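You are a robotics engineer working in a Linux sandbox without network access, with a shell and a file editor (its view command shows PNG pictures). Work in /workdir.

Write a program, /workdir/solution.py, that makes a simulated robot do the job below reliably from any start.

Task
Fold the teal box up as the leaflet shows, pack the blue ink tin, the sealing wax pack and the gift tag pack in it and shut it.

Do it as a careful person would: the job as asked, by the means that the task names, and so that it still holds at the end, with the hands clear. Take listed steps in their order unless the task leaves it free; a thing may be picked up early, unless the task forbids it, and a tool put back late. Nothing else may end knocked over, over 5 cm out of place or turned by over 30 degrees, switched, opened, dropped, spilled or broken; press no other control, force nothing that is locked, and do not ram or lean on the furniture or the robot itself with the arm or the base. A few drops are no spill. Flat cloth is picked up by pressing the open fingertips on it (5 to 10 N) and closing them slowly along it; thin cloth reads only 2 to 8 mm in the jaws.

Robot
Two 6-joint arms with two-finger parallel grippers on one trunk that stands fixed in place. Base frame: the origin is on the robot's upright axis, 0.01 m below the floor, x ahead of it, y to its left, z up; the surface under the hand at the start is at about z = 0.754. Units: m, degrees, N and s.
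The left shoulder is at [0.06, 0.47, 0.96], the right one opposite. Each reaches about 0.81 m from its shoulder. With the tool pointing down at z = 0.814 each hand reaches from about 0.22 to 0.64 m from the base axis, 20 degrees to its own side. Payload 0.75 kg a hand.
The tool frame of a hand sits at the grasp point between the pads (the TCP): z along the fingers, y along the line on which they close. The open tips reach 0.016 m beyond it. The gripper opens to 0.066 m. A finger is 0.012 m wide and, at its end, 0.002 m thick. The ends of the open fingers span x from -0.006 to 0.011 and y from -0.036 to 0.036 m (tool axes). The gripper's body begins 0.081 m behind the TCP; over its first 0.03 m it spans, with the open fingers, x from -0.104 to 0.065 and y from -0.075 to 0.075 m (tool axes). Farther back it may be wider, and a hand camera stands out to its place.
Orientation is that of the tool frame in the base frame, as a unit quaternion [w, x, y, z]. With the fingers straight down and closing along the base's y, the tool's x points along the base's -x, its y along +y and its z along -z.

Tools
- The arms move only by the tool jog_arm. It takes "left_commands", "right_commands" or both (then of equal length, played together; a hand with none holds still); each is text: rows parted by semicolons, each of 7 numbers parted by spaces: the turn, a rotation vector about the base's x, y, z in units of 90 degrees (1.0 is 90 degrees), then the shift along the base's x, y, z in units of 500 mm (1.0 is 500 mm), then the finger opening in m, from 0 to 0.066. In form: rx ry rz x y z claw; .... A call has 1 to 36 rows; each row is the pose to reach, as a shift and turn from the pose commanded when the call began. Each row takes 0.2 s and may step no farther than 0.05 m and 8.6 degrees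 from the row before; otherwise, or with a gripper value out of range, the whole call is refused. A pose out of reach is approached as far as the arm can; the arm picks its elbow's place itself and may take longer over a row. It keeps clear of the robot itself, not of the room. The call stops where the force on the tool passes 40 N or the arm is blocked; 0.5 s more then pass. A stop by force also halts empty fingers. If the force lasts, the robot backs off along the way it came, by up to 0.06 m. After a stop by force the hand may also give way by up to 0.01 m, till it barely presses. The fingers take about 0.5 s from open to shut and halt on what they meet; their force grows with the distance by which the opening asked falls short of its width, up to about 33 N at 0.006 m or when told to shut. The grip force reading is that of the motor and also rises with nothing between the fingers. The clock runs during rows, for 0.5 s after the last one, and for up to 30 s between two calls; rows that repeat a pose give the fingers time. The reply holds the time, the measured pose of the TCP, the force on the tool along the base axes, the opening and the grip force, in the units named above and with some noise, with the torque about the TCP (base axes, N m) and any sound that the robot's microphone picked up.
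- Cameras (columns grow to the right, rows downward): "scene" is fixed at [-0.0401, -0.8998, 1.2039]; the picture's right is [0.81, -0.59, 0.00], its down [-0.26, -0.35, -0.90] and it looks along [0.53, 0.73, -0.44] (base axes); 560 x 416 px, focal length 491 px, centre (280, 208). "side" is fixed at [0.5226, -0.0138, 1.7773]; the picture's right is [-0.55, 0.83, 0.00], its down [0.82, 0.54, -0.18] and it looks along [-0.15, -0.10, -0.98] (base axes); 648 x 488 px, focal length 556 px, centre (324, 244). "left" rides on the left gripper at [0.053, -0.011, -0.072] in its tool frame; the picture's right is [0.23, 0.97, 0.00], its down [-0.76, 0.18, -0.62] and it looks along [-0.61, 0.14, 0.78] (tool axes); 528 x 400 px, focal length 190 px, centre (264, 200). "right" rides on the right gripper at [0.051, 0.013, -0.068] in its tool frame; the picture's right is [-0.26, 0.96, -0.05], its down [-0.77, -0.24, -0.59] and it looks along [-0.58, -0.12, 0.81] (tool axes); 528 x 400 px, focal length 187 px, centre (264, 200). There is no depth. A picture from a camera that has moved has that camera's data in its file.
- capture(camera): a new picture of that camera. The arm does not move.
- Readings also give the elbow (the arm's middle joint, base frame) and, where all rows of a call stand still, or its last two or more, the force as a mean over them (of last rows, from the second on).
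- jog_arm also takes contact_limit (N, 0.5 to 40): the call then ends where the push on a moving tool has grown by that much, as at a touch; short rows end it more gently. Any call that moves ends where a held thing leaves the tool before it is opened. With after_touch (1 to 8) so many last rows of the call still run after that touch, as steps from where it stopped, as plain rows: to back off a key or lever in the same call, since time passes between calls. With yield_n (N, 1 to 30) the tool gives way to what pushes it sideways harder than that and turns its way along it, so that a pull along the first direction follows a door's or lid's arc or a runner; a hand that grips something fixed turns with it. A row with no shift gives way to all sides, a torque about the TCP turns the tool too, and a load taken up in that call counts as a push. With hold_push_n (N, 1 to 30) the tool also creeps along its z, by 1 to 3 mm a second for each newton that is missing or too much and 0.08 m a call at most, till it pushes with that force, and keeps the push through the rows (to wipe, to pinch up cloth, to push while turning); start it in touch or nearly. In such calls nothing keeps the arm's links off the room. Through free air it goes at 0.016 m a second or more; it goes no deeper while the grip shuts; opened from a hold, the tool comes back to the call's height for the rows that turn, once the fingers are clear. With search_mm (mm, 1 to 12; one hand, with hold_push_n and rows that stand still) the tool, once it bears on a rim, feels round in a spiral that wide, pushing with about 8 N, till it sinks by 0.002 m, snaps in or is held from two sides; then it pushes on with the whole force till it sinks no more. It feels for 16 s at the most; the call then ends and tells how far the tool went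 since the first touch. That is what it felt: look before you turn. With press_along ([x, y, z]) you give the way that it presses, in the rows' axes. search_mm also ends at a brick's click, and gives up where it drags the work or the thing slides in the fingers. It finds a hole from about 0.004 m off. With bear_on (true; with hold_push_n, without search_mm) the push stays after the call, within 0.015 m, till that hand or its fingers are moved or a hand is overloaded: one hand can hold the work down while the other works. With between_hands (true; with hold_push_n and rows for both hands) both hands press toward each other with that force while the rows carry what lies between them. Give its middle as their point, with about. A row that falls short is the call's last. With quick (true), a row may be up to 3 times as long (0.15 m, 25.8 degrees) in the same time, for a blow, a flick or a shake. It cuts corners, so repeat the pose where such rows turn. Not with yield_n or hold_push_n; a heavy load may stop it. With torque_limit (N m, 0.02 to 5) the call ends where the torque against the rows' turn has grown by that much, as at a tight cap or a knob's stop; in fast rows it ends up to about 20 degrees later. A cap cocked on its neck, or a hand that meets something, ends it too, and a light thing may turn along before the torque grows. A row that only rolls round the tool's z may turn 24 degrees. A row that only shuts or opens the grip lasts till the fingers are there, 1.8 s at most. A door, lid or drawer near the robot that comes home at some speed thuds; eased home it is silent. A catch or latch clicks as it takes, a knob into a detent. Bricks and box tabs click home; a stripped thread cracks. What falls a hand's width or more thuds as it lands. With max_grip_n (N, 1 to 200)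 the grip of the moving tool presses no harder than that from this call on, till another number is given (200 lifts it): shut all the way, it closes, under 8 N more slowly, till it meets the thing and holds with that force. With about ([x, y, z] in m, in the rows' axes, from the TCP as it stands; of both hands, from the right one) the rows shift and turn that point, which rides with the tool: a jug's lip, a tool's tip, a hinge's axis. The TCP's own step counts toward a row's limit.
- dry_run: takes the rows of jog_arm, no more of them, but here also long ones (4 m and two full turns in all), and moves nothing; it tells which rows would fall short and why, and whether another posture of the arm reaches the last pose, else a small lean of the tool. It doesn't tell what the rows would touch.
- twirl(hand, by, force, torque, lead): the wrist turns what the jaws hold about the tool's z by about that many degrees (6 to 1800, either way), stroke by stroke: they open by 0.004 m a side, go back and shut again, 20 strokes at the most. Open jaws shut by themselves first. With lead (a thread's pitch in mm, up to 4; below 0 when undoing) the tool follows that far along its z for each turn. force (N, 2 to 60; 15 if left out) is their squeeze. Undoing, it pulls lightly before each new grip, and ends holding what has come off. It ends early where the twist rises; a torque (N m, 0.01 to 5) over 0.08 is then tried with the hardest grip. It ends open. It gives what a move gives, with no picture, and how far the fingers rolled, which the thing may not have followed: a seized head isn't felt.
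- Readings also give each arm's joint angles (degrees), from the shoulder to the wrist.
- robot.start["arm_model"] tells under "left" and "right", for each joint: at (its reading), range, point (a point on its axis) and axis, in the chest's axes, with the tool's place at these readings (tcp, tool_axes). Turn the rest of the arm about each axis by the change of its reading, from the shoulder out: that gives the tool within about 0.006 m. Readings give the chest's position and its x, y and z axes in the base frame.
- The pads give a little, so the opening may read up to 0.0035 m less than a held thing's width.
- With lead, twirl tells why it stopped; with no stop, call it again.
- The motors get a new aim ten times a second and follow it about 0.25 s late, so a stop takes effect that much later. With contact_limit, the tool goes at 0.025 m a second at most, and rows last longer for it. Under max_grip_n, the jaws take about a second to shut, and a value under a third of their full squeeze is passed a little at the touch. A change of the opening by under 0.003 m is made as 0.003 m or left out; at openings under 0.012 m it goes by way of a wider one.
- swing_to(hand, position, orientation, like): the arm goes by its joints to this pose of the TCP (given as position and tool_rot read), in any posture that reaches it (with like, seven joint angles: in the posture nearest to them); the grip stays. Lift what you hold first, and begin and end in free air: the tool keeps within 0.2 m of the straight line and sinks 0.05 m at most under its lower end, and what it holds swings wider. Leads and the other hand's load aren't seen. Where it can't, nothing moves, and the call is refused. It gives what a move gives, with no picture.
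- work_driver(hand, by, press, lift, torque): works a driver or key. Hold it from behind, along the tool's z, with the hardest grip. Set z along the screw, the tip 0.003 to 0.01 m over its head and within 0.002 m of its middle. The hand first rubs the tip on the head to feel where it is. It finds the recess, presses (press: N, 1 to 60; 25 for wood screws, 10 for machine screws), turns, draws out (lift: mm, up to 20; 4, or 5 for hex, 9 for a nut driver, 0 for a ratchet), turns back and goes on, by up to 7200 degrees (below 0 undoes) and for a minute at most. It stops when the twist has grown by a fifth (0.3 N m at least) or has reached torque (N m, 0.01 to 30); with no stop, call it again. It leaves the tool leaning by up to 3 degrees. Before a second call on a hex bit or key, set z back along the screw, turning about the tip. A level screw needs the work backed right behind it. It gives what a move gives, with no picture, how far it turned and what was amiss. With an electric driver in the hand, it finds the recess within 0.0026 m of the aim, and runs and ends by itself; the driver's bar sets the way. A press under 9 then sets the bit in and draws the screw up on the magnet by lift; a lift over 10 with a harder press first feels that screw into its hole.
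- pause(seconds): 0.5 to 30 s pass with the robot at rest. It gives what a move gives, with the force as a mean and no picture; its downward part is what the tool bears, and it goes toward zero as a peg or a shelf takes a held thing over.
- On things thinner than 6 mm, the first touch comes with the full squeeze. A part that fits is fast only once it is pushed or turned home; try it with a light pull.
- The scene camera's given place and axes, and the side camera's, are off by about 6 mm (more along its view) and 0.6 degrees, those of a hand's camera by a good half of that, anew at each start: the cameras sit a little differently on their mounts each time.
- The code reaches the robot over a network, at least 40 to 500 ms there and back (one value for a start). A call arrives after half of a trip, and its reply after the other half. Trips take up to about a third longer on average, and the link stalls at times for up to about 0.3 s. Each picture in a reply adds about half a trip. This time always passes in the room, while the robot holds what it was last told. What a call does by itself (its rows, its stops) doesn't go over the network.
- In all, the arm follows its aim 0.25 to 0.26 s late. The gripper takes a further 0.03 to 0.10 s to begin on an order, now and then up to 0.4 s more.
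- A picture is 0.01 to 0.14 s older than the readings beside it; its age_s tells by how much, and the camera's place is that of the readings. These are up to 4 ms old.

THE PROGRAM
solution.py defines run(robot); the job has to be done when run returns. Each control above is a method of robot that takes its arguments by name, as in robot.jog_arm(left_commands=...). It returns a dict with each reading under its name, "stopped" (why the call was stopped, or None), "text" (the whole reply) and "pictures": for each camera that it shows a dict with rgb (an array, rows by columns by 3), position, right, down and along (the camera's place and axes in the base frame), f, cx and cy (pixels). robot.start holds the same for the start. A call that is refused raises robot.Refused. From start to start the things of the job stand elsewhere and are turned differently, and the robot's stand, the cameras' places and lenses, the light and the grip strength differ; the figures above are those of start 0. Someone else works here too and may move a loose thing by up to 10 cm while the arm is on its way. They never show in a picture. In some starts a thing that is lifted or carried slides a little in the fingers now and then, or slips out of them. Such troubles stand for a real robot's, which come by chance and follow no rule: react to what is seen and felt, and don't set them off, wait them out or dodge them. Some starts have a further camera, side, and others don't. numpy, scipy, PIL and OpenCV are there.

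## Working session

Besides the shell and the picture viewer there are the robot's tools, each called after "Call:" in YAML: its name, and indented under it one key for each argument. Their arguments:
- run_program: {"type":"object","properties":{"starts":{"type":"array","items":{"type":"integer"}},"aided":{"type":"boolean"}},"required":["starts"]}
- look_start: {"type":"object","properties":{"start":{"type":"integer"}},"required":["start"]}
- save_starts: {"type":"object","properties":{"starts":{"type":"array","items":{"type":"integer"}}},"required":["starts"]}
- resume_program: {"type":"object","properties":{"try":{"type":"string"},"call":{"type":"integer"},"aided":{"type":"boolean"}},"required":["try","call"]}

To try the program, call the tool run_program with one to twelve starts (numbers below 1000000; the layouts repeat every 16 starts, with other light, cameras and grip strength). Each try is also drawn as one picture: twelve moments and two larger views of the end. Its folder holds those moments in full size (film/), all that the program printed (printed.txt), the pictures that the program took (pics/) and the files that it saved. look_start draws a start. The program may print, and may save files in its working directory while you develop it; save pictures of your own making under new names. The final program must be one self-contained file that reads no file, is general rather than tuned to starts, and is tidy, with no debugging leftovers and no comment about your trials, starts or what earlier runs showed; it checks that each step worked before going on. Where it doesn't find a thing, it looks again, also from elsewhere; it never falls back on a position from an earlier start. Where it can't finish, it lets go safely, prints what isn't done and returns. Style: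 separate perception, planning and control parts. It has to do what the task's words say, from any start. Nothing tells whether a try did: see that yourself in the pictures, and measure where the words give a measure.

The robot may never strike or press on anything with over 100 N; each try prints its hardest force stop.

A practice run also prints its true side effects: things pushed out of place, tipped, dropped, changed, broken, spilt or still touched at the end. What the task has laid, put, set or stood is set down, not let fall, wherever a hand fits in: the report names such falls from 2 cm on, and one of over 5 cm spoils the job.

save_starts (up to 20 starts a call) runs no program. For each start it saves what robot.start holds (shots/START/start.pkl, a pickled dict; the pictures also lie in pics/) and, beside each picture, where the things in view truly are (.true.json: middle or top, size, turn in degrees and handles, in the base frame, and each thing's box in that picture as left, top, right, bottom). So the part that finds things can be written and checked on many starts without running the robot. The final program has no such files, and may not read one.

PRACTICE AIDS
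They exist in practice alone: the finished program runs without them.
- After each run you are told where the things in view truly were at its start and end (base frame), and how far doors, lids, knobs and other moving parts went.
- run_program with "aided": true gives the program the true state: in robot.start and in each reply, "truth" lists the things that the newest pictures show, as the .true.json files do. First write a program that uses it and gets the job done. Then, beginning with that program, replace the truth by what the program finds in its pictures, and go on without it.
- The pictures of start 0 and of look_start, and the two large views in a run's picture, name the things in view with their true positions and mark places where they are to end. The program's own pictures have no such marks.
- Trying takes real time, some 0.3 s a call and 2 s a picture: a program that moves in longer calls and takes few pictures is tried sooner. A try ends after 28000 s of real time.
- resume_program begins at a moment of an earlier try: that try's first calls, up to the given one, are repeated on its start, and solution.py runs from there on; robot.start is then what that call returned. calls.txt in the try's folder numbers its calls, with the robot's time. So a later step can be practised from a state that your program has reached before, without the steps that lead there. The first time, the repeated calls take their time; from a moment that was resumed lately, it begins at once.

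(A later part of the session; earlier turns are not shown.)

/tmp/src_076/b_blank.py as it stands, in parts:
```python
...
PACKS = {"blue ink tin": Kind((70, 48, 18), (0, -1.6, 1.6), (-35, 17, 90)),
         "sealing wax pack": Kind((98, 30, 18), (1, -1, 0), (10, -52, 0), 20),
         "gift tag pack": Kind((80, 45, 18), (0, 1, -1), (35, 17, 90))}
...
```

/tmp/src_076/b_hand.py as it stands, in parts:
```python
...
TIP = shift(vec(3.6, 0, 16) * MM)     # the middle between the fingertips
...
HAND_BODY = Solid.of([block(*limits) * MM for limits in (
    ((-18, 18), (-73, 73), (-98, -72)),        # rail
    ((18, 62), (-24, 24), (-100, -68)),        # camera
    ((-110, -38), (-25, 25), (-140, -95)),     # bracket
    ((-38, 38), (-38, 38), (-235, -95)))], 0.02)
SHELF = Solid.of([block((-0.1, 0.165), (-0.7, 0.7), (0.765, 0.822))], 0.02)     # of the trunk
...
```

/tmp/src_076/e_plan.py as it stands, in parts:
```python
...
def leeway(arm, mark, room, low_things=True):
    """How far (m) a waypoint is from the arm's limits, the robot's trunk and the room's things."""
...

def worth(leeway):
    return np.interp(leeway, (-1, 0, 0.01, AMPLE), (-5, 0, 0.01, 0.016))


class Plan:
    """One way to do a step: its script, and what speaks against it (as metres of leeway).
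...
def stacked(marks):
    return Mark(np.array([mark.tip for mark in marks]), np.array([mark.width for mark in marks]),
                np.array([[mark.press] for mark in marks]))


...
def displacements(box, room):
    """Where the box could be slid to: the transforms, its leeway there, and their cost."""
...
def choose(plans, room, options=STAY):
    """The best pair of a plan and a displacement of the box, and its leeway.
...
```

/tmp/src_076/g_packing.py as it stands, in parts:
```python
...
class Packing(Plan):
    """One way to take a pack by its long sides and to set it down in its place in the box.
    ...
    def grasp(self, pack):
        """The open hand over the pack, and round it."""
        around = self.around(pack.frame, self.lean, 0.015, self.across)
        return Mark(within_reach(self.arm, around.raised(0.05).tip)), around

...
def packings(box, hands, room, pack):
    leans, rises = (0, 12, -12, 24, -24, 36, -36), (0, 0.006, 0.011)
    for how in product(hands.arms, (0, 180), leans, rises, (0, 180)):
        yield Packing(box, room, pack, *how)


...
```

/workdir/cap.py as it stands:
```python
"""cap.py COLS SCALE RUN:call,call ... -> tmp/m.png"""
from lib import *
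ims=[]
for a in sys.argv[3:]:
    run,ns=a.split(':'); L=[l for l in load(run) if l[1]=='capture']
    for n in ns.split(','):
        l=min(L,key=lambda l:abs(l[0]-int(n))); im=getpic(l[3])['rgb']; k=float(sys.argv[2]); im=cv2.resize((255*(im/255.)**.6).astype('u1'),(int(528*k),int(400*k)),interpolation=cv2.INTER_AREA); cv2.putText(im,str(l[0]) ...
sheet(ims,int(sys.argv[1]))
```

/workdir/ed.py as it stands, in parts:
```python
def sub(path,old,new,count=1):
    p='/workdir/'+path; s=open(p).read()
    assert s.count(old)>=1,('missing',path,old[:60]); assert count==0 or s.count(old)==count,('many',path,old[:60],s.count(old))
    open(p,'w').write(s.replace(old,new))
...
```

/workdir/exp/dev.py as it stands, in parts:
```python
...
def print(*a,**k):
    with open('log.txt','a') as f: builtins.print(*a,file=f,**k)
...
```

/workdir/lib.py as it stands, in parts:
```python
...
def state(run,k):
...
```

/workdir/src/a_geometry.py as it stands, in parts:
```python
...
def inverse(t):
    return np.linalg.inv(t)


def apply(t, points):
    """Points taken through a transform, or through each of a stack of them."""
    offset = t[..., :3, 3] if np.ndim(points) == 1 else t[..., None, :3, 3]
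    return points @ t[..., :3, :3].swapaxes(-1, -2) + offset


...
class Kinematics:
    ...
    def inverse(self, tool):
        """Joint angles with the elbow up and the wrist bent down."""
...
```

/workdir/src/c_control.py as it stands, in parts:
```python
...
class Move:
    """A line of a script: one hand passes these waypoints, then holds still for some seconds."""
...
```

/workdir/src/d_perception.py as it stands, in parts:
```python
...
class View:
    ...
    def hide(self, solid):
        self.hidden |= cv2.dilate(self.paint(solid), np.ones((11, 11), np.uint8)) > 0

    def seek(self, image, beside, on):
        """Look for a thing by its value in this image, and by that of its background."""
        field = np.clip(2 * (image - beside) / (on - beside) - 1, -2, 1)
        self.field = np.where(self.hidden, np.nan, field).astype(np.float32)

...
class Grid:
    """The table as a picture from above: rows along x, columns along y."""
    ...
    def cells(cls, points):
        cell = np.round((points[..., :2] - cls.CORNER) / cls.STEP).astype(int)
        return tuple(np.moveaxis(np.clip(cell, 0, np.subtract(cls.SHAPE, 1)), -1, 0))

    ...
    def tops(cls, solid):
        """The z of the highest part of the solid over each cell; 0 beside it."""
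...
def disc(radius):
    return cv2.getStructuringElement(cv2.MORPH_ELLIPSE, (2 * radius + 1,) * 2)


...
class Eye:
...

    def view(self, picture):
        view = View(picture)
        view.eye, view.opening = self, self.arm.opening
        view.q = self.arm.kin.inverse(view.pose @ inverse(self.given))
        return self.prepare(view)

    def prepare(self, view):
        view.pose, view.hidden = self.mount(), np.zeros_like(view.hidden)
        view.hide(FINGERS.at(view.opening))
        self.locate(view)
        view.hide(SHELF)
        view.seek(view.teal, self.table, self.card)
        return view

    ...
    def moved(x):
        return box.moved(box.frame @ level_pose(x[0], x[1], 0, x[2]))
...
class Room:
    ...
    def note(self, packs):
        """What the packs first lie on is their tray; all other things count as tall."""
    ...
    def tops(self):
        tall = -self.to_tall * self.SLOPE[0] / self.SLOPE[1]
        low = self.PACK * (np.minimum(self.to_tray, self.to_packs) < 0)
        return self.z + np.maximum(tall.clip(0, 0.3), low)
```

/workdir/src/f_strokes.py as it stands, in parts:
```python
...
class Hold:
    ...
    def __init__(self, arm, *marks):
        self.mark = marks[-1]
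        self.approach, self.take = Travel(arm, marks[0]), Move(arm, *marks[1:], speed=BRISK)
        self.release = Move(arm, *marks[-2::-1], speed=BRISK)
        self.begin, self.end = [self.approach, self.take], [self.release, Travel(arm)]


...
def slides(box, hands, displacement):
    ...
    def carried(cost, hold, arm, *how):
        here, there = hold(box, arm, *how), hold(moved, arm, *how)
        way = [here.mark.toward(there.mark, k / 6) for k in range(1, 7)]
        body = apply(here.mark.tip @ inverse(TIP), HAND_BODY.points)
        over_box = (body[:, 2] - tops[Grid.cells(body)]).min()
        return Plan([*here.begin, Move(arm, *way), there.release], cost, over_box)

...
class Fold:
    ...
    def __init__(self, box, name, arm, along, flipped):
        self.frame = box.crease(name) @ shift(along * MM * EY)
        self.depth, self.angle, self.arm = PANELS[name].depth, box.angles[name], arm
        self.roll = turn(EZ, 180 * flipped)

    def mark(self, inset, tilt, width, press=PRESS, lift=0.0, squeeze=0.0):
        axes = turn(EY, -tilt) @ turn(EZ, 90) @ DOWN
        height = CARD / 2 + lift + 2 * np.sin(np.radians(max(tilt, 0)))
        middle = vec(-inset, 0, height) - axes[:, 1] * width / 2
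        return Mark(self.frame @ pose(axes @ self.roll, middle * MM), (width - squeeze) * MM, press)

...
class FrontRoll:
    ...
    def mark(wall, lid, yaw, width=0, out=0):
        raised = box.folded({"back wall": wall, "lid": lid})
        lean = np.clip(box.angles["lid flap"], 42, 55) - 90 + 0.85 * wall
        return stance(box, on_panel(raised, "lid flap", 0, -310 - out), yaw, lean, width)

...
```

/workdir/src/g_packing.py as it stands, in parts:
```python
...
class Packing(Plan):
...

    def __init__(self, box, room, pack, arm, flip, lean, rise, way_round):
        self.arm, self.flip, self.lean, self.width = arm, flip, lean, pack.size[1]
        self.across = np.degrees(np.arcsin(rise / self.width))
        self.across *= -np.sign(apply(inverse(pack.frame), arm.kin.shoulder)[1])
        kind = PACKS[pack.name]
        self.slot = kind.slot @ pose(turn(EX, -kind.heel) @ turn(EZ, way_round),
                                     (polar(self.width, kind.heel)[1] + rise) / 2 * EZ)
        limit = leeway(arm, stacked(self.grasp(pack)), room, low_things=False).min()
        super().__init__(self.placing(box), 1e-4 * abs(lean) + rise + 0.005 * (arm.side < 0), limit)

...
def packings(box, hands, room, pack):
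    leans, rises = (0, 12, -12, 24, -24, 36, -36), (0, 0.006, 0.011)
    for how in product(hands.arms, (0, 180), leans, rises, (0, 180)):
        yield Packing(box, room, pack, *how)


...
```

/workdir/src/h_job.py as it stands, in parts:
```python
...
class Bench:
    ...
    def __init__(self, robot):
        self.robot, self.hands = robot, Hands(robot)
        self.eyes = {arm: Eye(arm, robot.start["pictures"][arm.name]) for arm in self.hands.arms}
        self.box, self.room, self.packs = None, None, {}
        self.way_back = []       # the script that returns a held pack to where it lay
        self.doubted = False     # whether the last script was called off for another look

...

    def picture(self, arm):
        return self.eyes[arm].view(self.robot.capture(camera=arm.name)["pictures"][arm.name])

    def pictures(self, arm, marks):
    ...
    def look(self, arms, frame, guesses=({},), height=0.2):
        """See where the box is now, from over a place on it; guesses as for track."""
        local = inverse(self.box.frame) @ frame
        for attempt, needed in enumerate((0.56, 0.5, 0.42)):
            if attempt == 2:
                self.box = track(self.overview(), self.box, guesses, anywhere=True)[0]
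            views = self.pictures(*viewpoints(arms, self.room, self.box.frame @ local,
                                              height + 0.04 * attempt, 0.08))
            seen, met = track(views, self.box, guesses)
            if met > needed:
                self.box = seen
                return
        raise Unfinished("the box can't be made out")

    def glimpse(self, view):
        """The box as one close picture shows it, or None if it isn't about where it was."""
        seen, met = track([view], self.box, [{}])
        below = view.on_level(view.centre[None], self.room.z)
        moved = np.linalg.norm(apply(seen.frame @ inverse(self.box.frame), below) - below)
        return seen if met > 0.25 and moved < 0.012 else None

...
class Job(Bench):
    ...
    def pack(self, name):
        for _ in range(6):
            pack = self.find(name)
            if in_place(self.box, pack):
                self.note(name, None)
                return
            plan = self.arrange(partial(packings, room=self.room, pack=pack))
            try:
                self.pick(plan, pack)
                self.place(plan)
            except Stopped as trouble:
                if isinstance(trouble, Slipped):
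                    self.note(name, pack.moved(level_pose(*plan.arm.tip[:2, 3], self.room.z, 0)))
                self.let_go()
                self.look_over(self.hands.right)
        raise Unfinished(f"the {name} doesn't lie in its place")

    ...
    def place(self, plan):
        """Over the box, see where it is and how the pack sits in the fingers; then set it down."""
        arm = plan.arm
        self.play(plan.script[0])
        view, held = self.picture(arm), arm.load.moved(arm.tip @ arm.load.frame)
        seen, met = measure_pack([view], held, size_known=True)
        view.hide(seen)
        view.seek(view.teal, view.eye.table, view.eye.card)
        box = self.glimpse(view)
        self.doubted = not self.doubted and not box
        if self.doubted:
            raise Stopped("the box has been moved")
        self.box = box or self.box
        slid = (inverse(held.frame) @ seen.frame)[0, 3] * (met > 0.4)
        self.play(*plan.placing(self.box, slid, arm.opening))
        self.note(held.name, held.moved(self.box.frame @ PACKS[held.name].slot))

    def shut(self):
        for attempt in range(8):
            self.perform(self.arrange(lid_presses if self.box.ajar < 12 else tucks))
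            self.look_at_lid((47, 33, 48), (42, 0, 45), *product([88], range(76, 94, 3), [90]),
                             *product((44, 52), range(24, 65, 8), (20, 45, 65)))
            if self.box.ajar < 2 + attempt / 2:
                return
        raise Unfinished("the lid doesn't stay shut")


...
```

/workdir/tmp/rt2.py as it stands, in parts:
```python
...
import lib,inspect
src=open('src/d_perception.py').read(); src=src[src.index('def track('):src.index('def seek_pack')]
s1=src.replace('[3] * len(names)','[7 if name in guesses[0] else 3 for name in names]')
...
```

View /workdir/tmp/m.png

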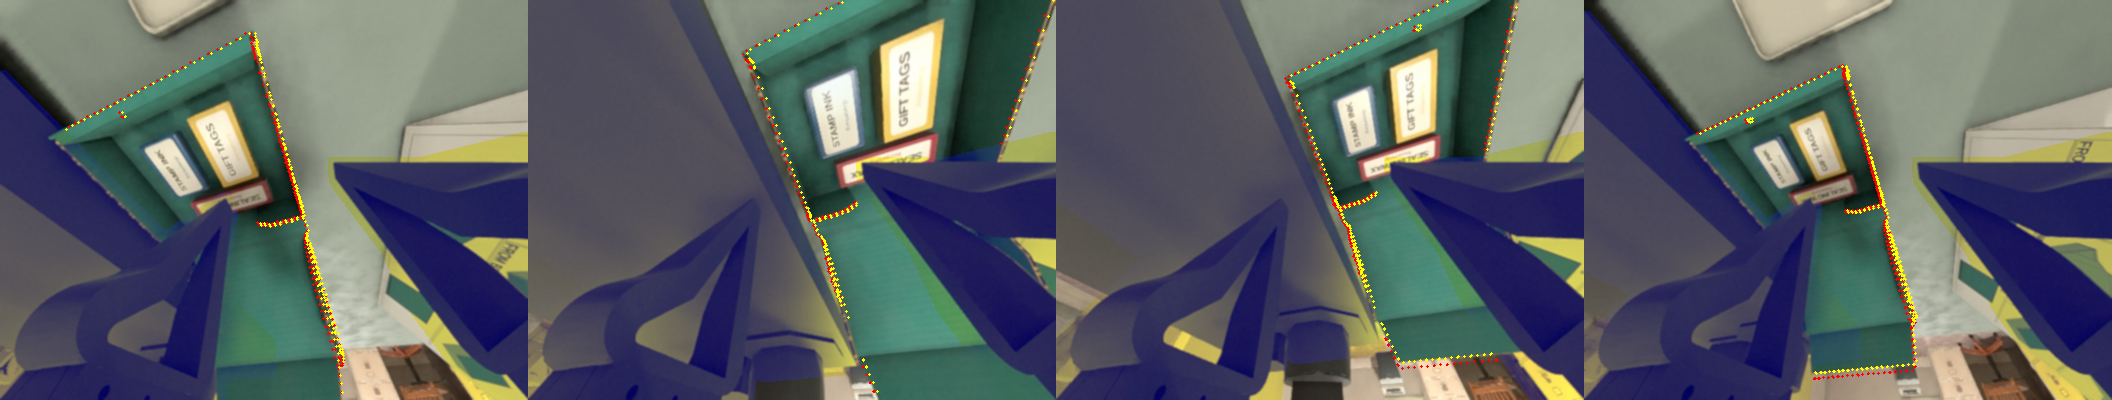

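```bash
cd /workdir && sed -i 's/enumerate((0.56, 0.5, 0.42))/enumerate((0.56, 0.47, 0.36))/; s/for attempt in range(8):/for attempt in range(5):/; s/2 + attempt \/ 2:/2 + attempt:/' src/h_job.py; W=130 ./seg 076 32 'gift' | grep -E 'pack met|!|MARK' | cut -c1-130; W=130 ./seg 076 43 'sealing' | grep -E 'pack met|!|MARK' | cut -c1-130;  W=130 ./seg 076 35 'ink' | grep -E 'pack met|!|MARK' | cut -c1-130; for r in runs/076_start*; do grep -B1 -h MARK $r/log.txt | grep -o 'slot.*' | tr '\n' '|'; echo; done
```

```text
== pack the gift tag pack: 685 pack met 0.94 moved 1 2 4 size [83. 47. 17.] err [ 1. 2. -1.] 0
 [l81 19] 688 pack met 0.88 moved 0 1 0 size [83. 47. 17.] err [ 1. 3. -1.] 1
 701 pack met 0.95 moved 0 2 4 size [83. 47. 18.] err [ 0. 2. -1.] 0
 [r122 25] 703 pack met 0.55 moved -1 2 1 size [83. 47. 18.] err [-0. 4. -1.] 1
 709 pack met 0.26 moved -3 2 3 size [83. 47. 18.] err [-1. 1. 2.] 4 tilt 14
 723 pack met 0.95 moved 0 1 4 size [83. 47. 18.] err [ 1. 2. -1.] -0
 [l81 19] 726 pack met 0.85 moved 0 1 0 size [83. 47. 18.] err [ 1. 3. -1.] 0
 739 pack met 0.94 moved 0 1 4 size [83. 47. 18.] err [ 1. 2. -1.] -0
 [r122 24] 741 pack met 0.52 moved -1 2 1 size [83. 47. 18.] err [ 0. 4. -1.] 1
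 747 pack met 0.38 moved -3 2 2 size [83. 47. 18.] err [-0. 0. 0.] 3 tilt 14
 755 pack met 0.93 moved 0 1 -2 size [86. 49. 18.] err [ 2. -1. -1.] 1 slot -1 0 -2
MARK call 756 t 1517.4
== pack the sealing wax pack: 722 pack met 0.92 moved -2 -1 -2 size [107. 32. 18.] err [1. 2. 2.] -0
 [l49 20] 739 pack met 0.75 moved 0 0 0 size [107. 32. 18.] err [1. 2. 2.] 0
 746 pack met 0.36 moved -2 2 0 size [107. 32. 18.] err [2. 1. 4.] 1 tilt 20
 761 pack met 0.95 moved -1 0 -2 size [107. 32. 18.] err [1. 1. 3.] 0
 [l49 21] 763 pack met 0.74 moved 0 1 0 size [107. 32. 18.] err [1. 2. 3.] 0
 770 pack met 0.58 moved 0 0 1 size [107. 32. 18.] err [ 2. -0. 1.] 1 tilt 20
 780 pack met 0.91 moved 1 0 -1 size [110. 32. 18.] err [ 2. -2. 1.] 0 slot -2 5 -0
MARK call 781 t 1648.0
== pack the blue ink tin: 612 pack met 0.92 moved 2 -1 3 size [74. 49. 18.] err [-1. 0. -1.] -0
 [l67 25] 614 pack met 0.74 moved -1 1 0 size [74. 49. 18.] err [-2. 1. -1.] -0
 ! 619 stopped in row 4 (left hand): the held thing left the tool
 633 pack met 0.92 moved -1 0 2 size [73. 49. 19.] err [-2. 1. 1.] -1
 [l67 25] 635 pack met 0.87 moved 0 0 1 size [73. 49. 19.] err [-2. 1. 1.] -0
 ! 640 stopped in row 8 (left hand): the held thing left the tool
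 658 pack met 0.82 moved -1 -1 2 size [75. 51. 19.] err [-2. 4. -5.] -1 tilt 10
 [l13 25] 660 pack met 0.62 moved 4 -1 1 size [75. 51. 19.] err [ 2. 2. -5.] 0 tilt 10
 666 pack met 0.25 moved 2 0 3 size [75. 51. 19.] err [ 6. -1. -7.] 3 tilt 10
 675 pack met 0.87 moved 1 1 1 size [74. 50. 18.] err [-1. -0. -0.] 0 slot 5 -1 0
MARK call 676 t 1375.4
slot 0 -1 -1|slot -3 1 -2|slot -1 0 -2|

slot 5 -1 0|slot -0 8 -0|slot 1 -2 0|
slot -0 -0 1|slot -4 1 -0|slot 2 3 -1|
slot -1 0 -1|slot -6 -1 -1|slot 1 -1 4|
slot -3 4 0|slot -3 2 1|slot 3 0 0|

slot 3 2 -0|slot -2 5 -0|slot -3 1 -1|
slot -4 2 -1|slot -1 4 -0|slot 2 -1 -1|
slot 3 0 -1|slot -6 6 -1|slot 6 1 0|
slot 2 1 -1|slot -4 4 -1|slot 2 2 -1|
```

```bash
cd /workdir && W=130 ./seg 076 32 'gift' | cut -c1-120 | head -24;  W=130 ./seg 076 43 'sealing' | cut -c1-120 | sed -n 9,16p; ./py cap.py 4 1 076_start32:688,709,747 076_start43:746
```

```text
== pack the gift tag pack: 685 pack met 0.94 moved 1 2 4 size [83. 47. 17.] err [ 1. 2. -1.] 0
 [l81 19] 688 pack met 0.88 moved 0 1 0 size [83. 47. 17.] err [ 1. 3. -1.] 1
 689 | box 1 -4 -2 | l e 3 -6 19 w63 g0 F -8 8 14
 691 | box 2 -5 -2 | l e 4 -9 20 w0 g0 F -4 5 14
 697 met 0.65 moved 3 -4 -1 err 2 2 0.4
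 701 pack met 0.95 moved 0 2 4 size [83. 47. 18.] err [ 0. 2. -1.] 0
 [r122 25] 703 pack met 0.55 moved -1 2 1 size [83. 47. 18.] err [-0. 4. -1.] 1
 704 BW=37 | box -2 -2 0 | r e 0 0 0 w62 g0 F -5 -9 2
 706 | box -2 -2 0 | r e 1 2 0 w49 g9 F -4 -7 3
 707 | box -2 -2 0 | r e 0 0 2 w49 g8 F 6 10 -4
 709 pack met 0.26 moved -3 2 3 size [83. 47. 18.] err [-1. 1. 2.] 4 tilt 14
 709 glimpse 0.46 moved 1 12 -3 err 2 14 -2.3
 711 | box -2 -2 0 | r e 0 1 1 w49 g8 F -4 -7 3
 712 | box -2 -2 0 | r e 1 2 1 w62 g0 F -4 -7 3
 713 | box -2 -2 0 | r e 1 1 2 w62 g0 F 0 0 -4
 719 met 0.61 moved 0 0 0 err 1 2 0.4
 723 pack met 0.95 moved 0 1 4 size [83. 47. 18.] err [ 1. 2. -1.] -0
 [l81 19] 726 pack met 0.85 moved 0 1 0 size [83. 47. 18.] err [ 1. 3. -1.] 0
 727 | box 3 -7 -2 | l e 3 -7 19 w63 g0 F -9 9 14
 729 | box 4 -8 -2 | l e 5 -9 19 w0 g26 F -4 5 12
 735 met 0.64 moved 6 -6 -2 err 1 2 0.4
 739 pack met 0.94 moved 0 1 4 size [83. 47. 18.] err [ 1. 2. -1.] -0
 [r122 24] 741 pack met 0.52 moved -1 2 1 size [83. 47. 18.] err [ 0. 4. -1.] 1
 742 | box -1 -2 0 | r e 0 0 -1 w63 g0 F -5 -9 2
 740 | box 2 1 0 | l e 0 0 0 w46 g0 F 2 -2 2
 742 | box 2 1 0 | l e -1 1 -2 w32 g8 F -1 1 2
 743 | box 2 1 0 | l e -1 0 -3 w32 g9 F -1 0 -5
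 746 pack met 0.36 moved -2 2 0 size [107. 32. 18.] err [2. 1. 4.] 1 tilt 20
 746 glimpse 0.21 moved -5 14 6 err -7 13 6.1
 748 | box 2 1 0 | l e 1 1 2 w32 g9 F -1 1 7
 749 | box 2 1 0 | l e 1 2 2 w47 g0 F -1 1 -0
 750 | box 2 1 0 | l e 1 2 0 w47 g0 F -1 1 -4
```

View /workdir/tmp/m.png

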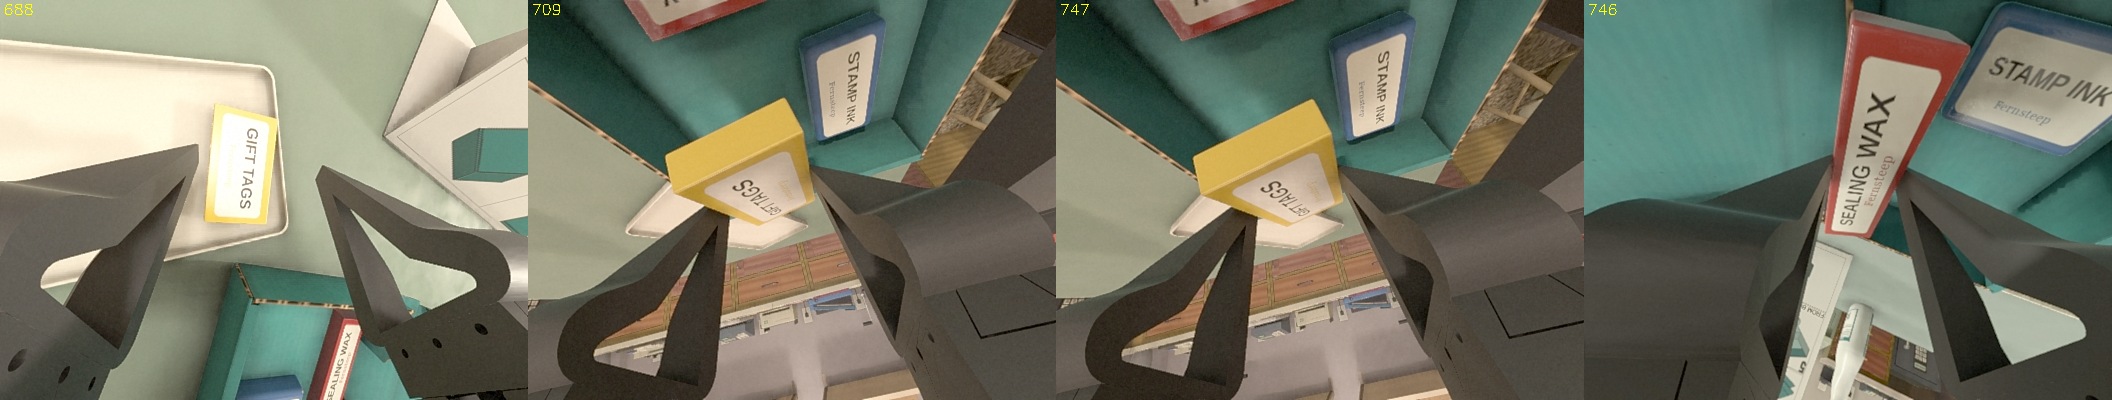

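```bash
cd /workdir && ./py - <<'E'
from ed import *
sub('src/e_plan.py','''def worth(leeway):''','''def headroom(mark, tops):
    """How far the hand's body is above what stands under it."""
    body = apply(mark.tip @ inverse(TIP), HAND_BODY.points)
    return (body[:, 2] - tops[Grid.cells(body)]).min()


def worth(leeway):''')
sub('src/f_strokes.py','''        body = apply(here.mark.tip @ inverse(TIP), HAND_BODY.points)
        over_box = (body[:, 2] - tops[Grid.cells(body)]).min()
        return Plan([*here.begin, Move(arm, *way), there.release], cost, over_box)''','''        return Plan([*here.begin, Move(arm, *way), there.release], cost, headroom(here.mark, tops))''')
sub('src/g_packing.py','def __init__(self, box, room, pack, arm,','def __init__(self, box, tops, room, pack, arm,')
sub('src/g_packing.py','''        limit = leeway(arm, stacked(self.grasp(pack)), room, low_things=False).min()
''','''        grasp = self.grasp(pack)
        limit = min(*leeway(arm, stacked(grasp), room, low_things=False), headroom(grasp[1], tops))
''')
sub('src/g_packing.py','''    for how in product(hands.arms, (0, 180), leans, rises, (0, 180)):
        yield Packing(box, room, pack, *how)''','''    tops = cv2.dilate(Grid.tops(box), disc(2))
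    for how in product(hands.arms, (0, 180), leans, rises, (0, 180)):
        yield Packing(box, tops, room, pack, *how)''')
sub('src/d_perception.py','''    def view(self, picture):
''','''    def view(self, picture, hidden=()):
''')
sub('src/d_perception.py','''        return self.prepare(view)

    def prepare(self, view):
''','''        return self.prepare(view, hidden)

    def prepare(self, view, hidden=()):
        """Make the view show the box: mask the robot's own parts, and these hidden solids."""
''')
sub('src/d_perception.py','''        view.hide(SHELF)
''','''        for solid in (SHELF, *hidden):
            view.hide(solid)
''')
sub('src/h_job.py','''        self.way_back = []       # the''','''        self.packed = []         # the packs in the box, in its frame
        self.way_back = []       # the''')
sub('src/h_job.py','''    def picture(self, arm):
        return self.eyes[arm].view(self.robot.capture(camera=arm.name)["pictures"][arm.name])
''','''    def contents(self):
        return [pack.moved(self.box.frame @ pack.frame) for pack in self.packed]

    def picture(self, arm):
        picture = self.robot.capture(camera=arm.name)["pictures"][arm.name]
        return self.eyes[arm].view(picture, self.contents())
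''')
sub('src/h_job.py','''                self.note(name, None)
                return''','''                self.packed.append(pack.moved(inverse(self.box.frame) @ pack.frame))
                self.note(name, None)
                return''')
sub('src/h_job.py','''        view.hide(seen)
        view.seek(view.teal, view.eye.table, view.eye.card)
        box = self.glimpse(view)
''','''        box = self.glimpse(view.eye.prepare(view, [seen, *self.contents()]))
''')
E
cat > tmp/pk.py <<'E'
from lib import *
import time
for run in sys.argv[1:]:
  run=run.replace('_','_start'); s=run
  for k,name in zip((11,12,13),PACKS):
    J=state(run,k); P=list(packings(J.box,J.hands,J.room,J.packs[name]))
    p,m,l=choose(P,J.room,displacements(J.box,J.room)); s+=' | %s%d %.0f'%(p.arm.name[0],P.index(p),l*1000)
    for _ in range(3):
      if np.allclose(m,np.eye(4)): break
      J.box=J.box.moved(m@J.box.frame); P=list(packings(J.box,J.hands,J.room,J.packs[name])); p,m,l=choose(P,J.room,displacements(J.box,J.room)); s+=' > %s%d %.0f'%(p.arm.name[0],P.index(p),l*1000)
  print(s)
E
./py tmp/pk.py 076_32 076_35 076_37 076_39 076_40 076_43 076_44 076_46 076_47 074_26 074_29 073_2 073_4 073_6 073_9; awk 'length>100' src/*.py | wc -l; ./mk a
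```

```text
076_start32 | l60 23 | l24 25 > l24 25 | l29 9
076_start35 | l67 25 | l43 25 > l43 25 | l48 25
076_start37 | l30 0 | l0 25 > l0 25 | l48 25
076_start39 | l37 18 > l37 17 | l66 18 > l66 18 | l18 13 > l18 13
076_start40 | l72 13 | l12 25 > l12 25 | l18 13
076_start43 | l25 25 | l49 18 > l49 18 | l6 23
076_start44 | l13 25 > l13 25 | l0 25 > l0 25 | l48 25
076_start46 | l25 25 | l0 25 > l0 25 | l52 25
076_start47 | l13 25 | l0 25 > l0 25 | l13 25
074_start26 | r151 25 | r112 22 | l18 13 > l18 13
074_start29 | l13 25 | l12 10 | l13 25
073_start2 | l25 25 | l0 25 > l0 25 | l13 25
073_start4 | l25 22 | l0 25 > l0 25 | l13 25 > l13 25
073_start6 | l48 15 | l0 25 > l0 25 | l13 25
073_start9 | l25 25 | l43 25 > l43 25 | l13 25
8
```

```bash
cd /workdir && ls && wc -l src/*.py solution.py && cat exp/a.py && cat mk && ls runs | tail -20
```

```text
__pycache__
ang.py
cap.py
corner.py
drift.py
ed.py
exp
fq.py
jq.py
last
leaf.py
lf2.py
lib.py
lk
locks.py
mk
mont.py
moved.py
near.py
old
ov.py
pics
pj.py
pj2.py
py
retrack.py
runs
seg
shots
show.py
solution.py
src
start0
strokes
sum
tk2.py
tk3.py
tk4.py
tmp
   172 src/a_geometry.py
   175 src/b_blank.py
    49 src/b_hand.py
   270 src/c_control.py
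   424 src/d_perception.py
   185 src/e_plan.py
   370 src/f_strokes.py
    56 src/g_packing.py
   335 src/h_job.py
  2136 solution.py
  4172 total
VERBOSE={'pack','shut','lock','back wall'}; SNAP={'lock','shut'}
#!/bin/bash
cd /workdir; cat src/*.py exp/dev.py exp/$1.py > solution.py; python3 -m py_compile solution.py
074_start27
074_start28
074_start29
074_start30
074_start31
075_start24
076_start32
076_start33
076_start35
076_start37
076_start39
076_start40
076_start42
076_start43
076_start44
076_start46
076_start47
077_start24
078_start24
079_start24
```

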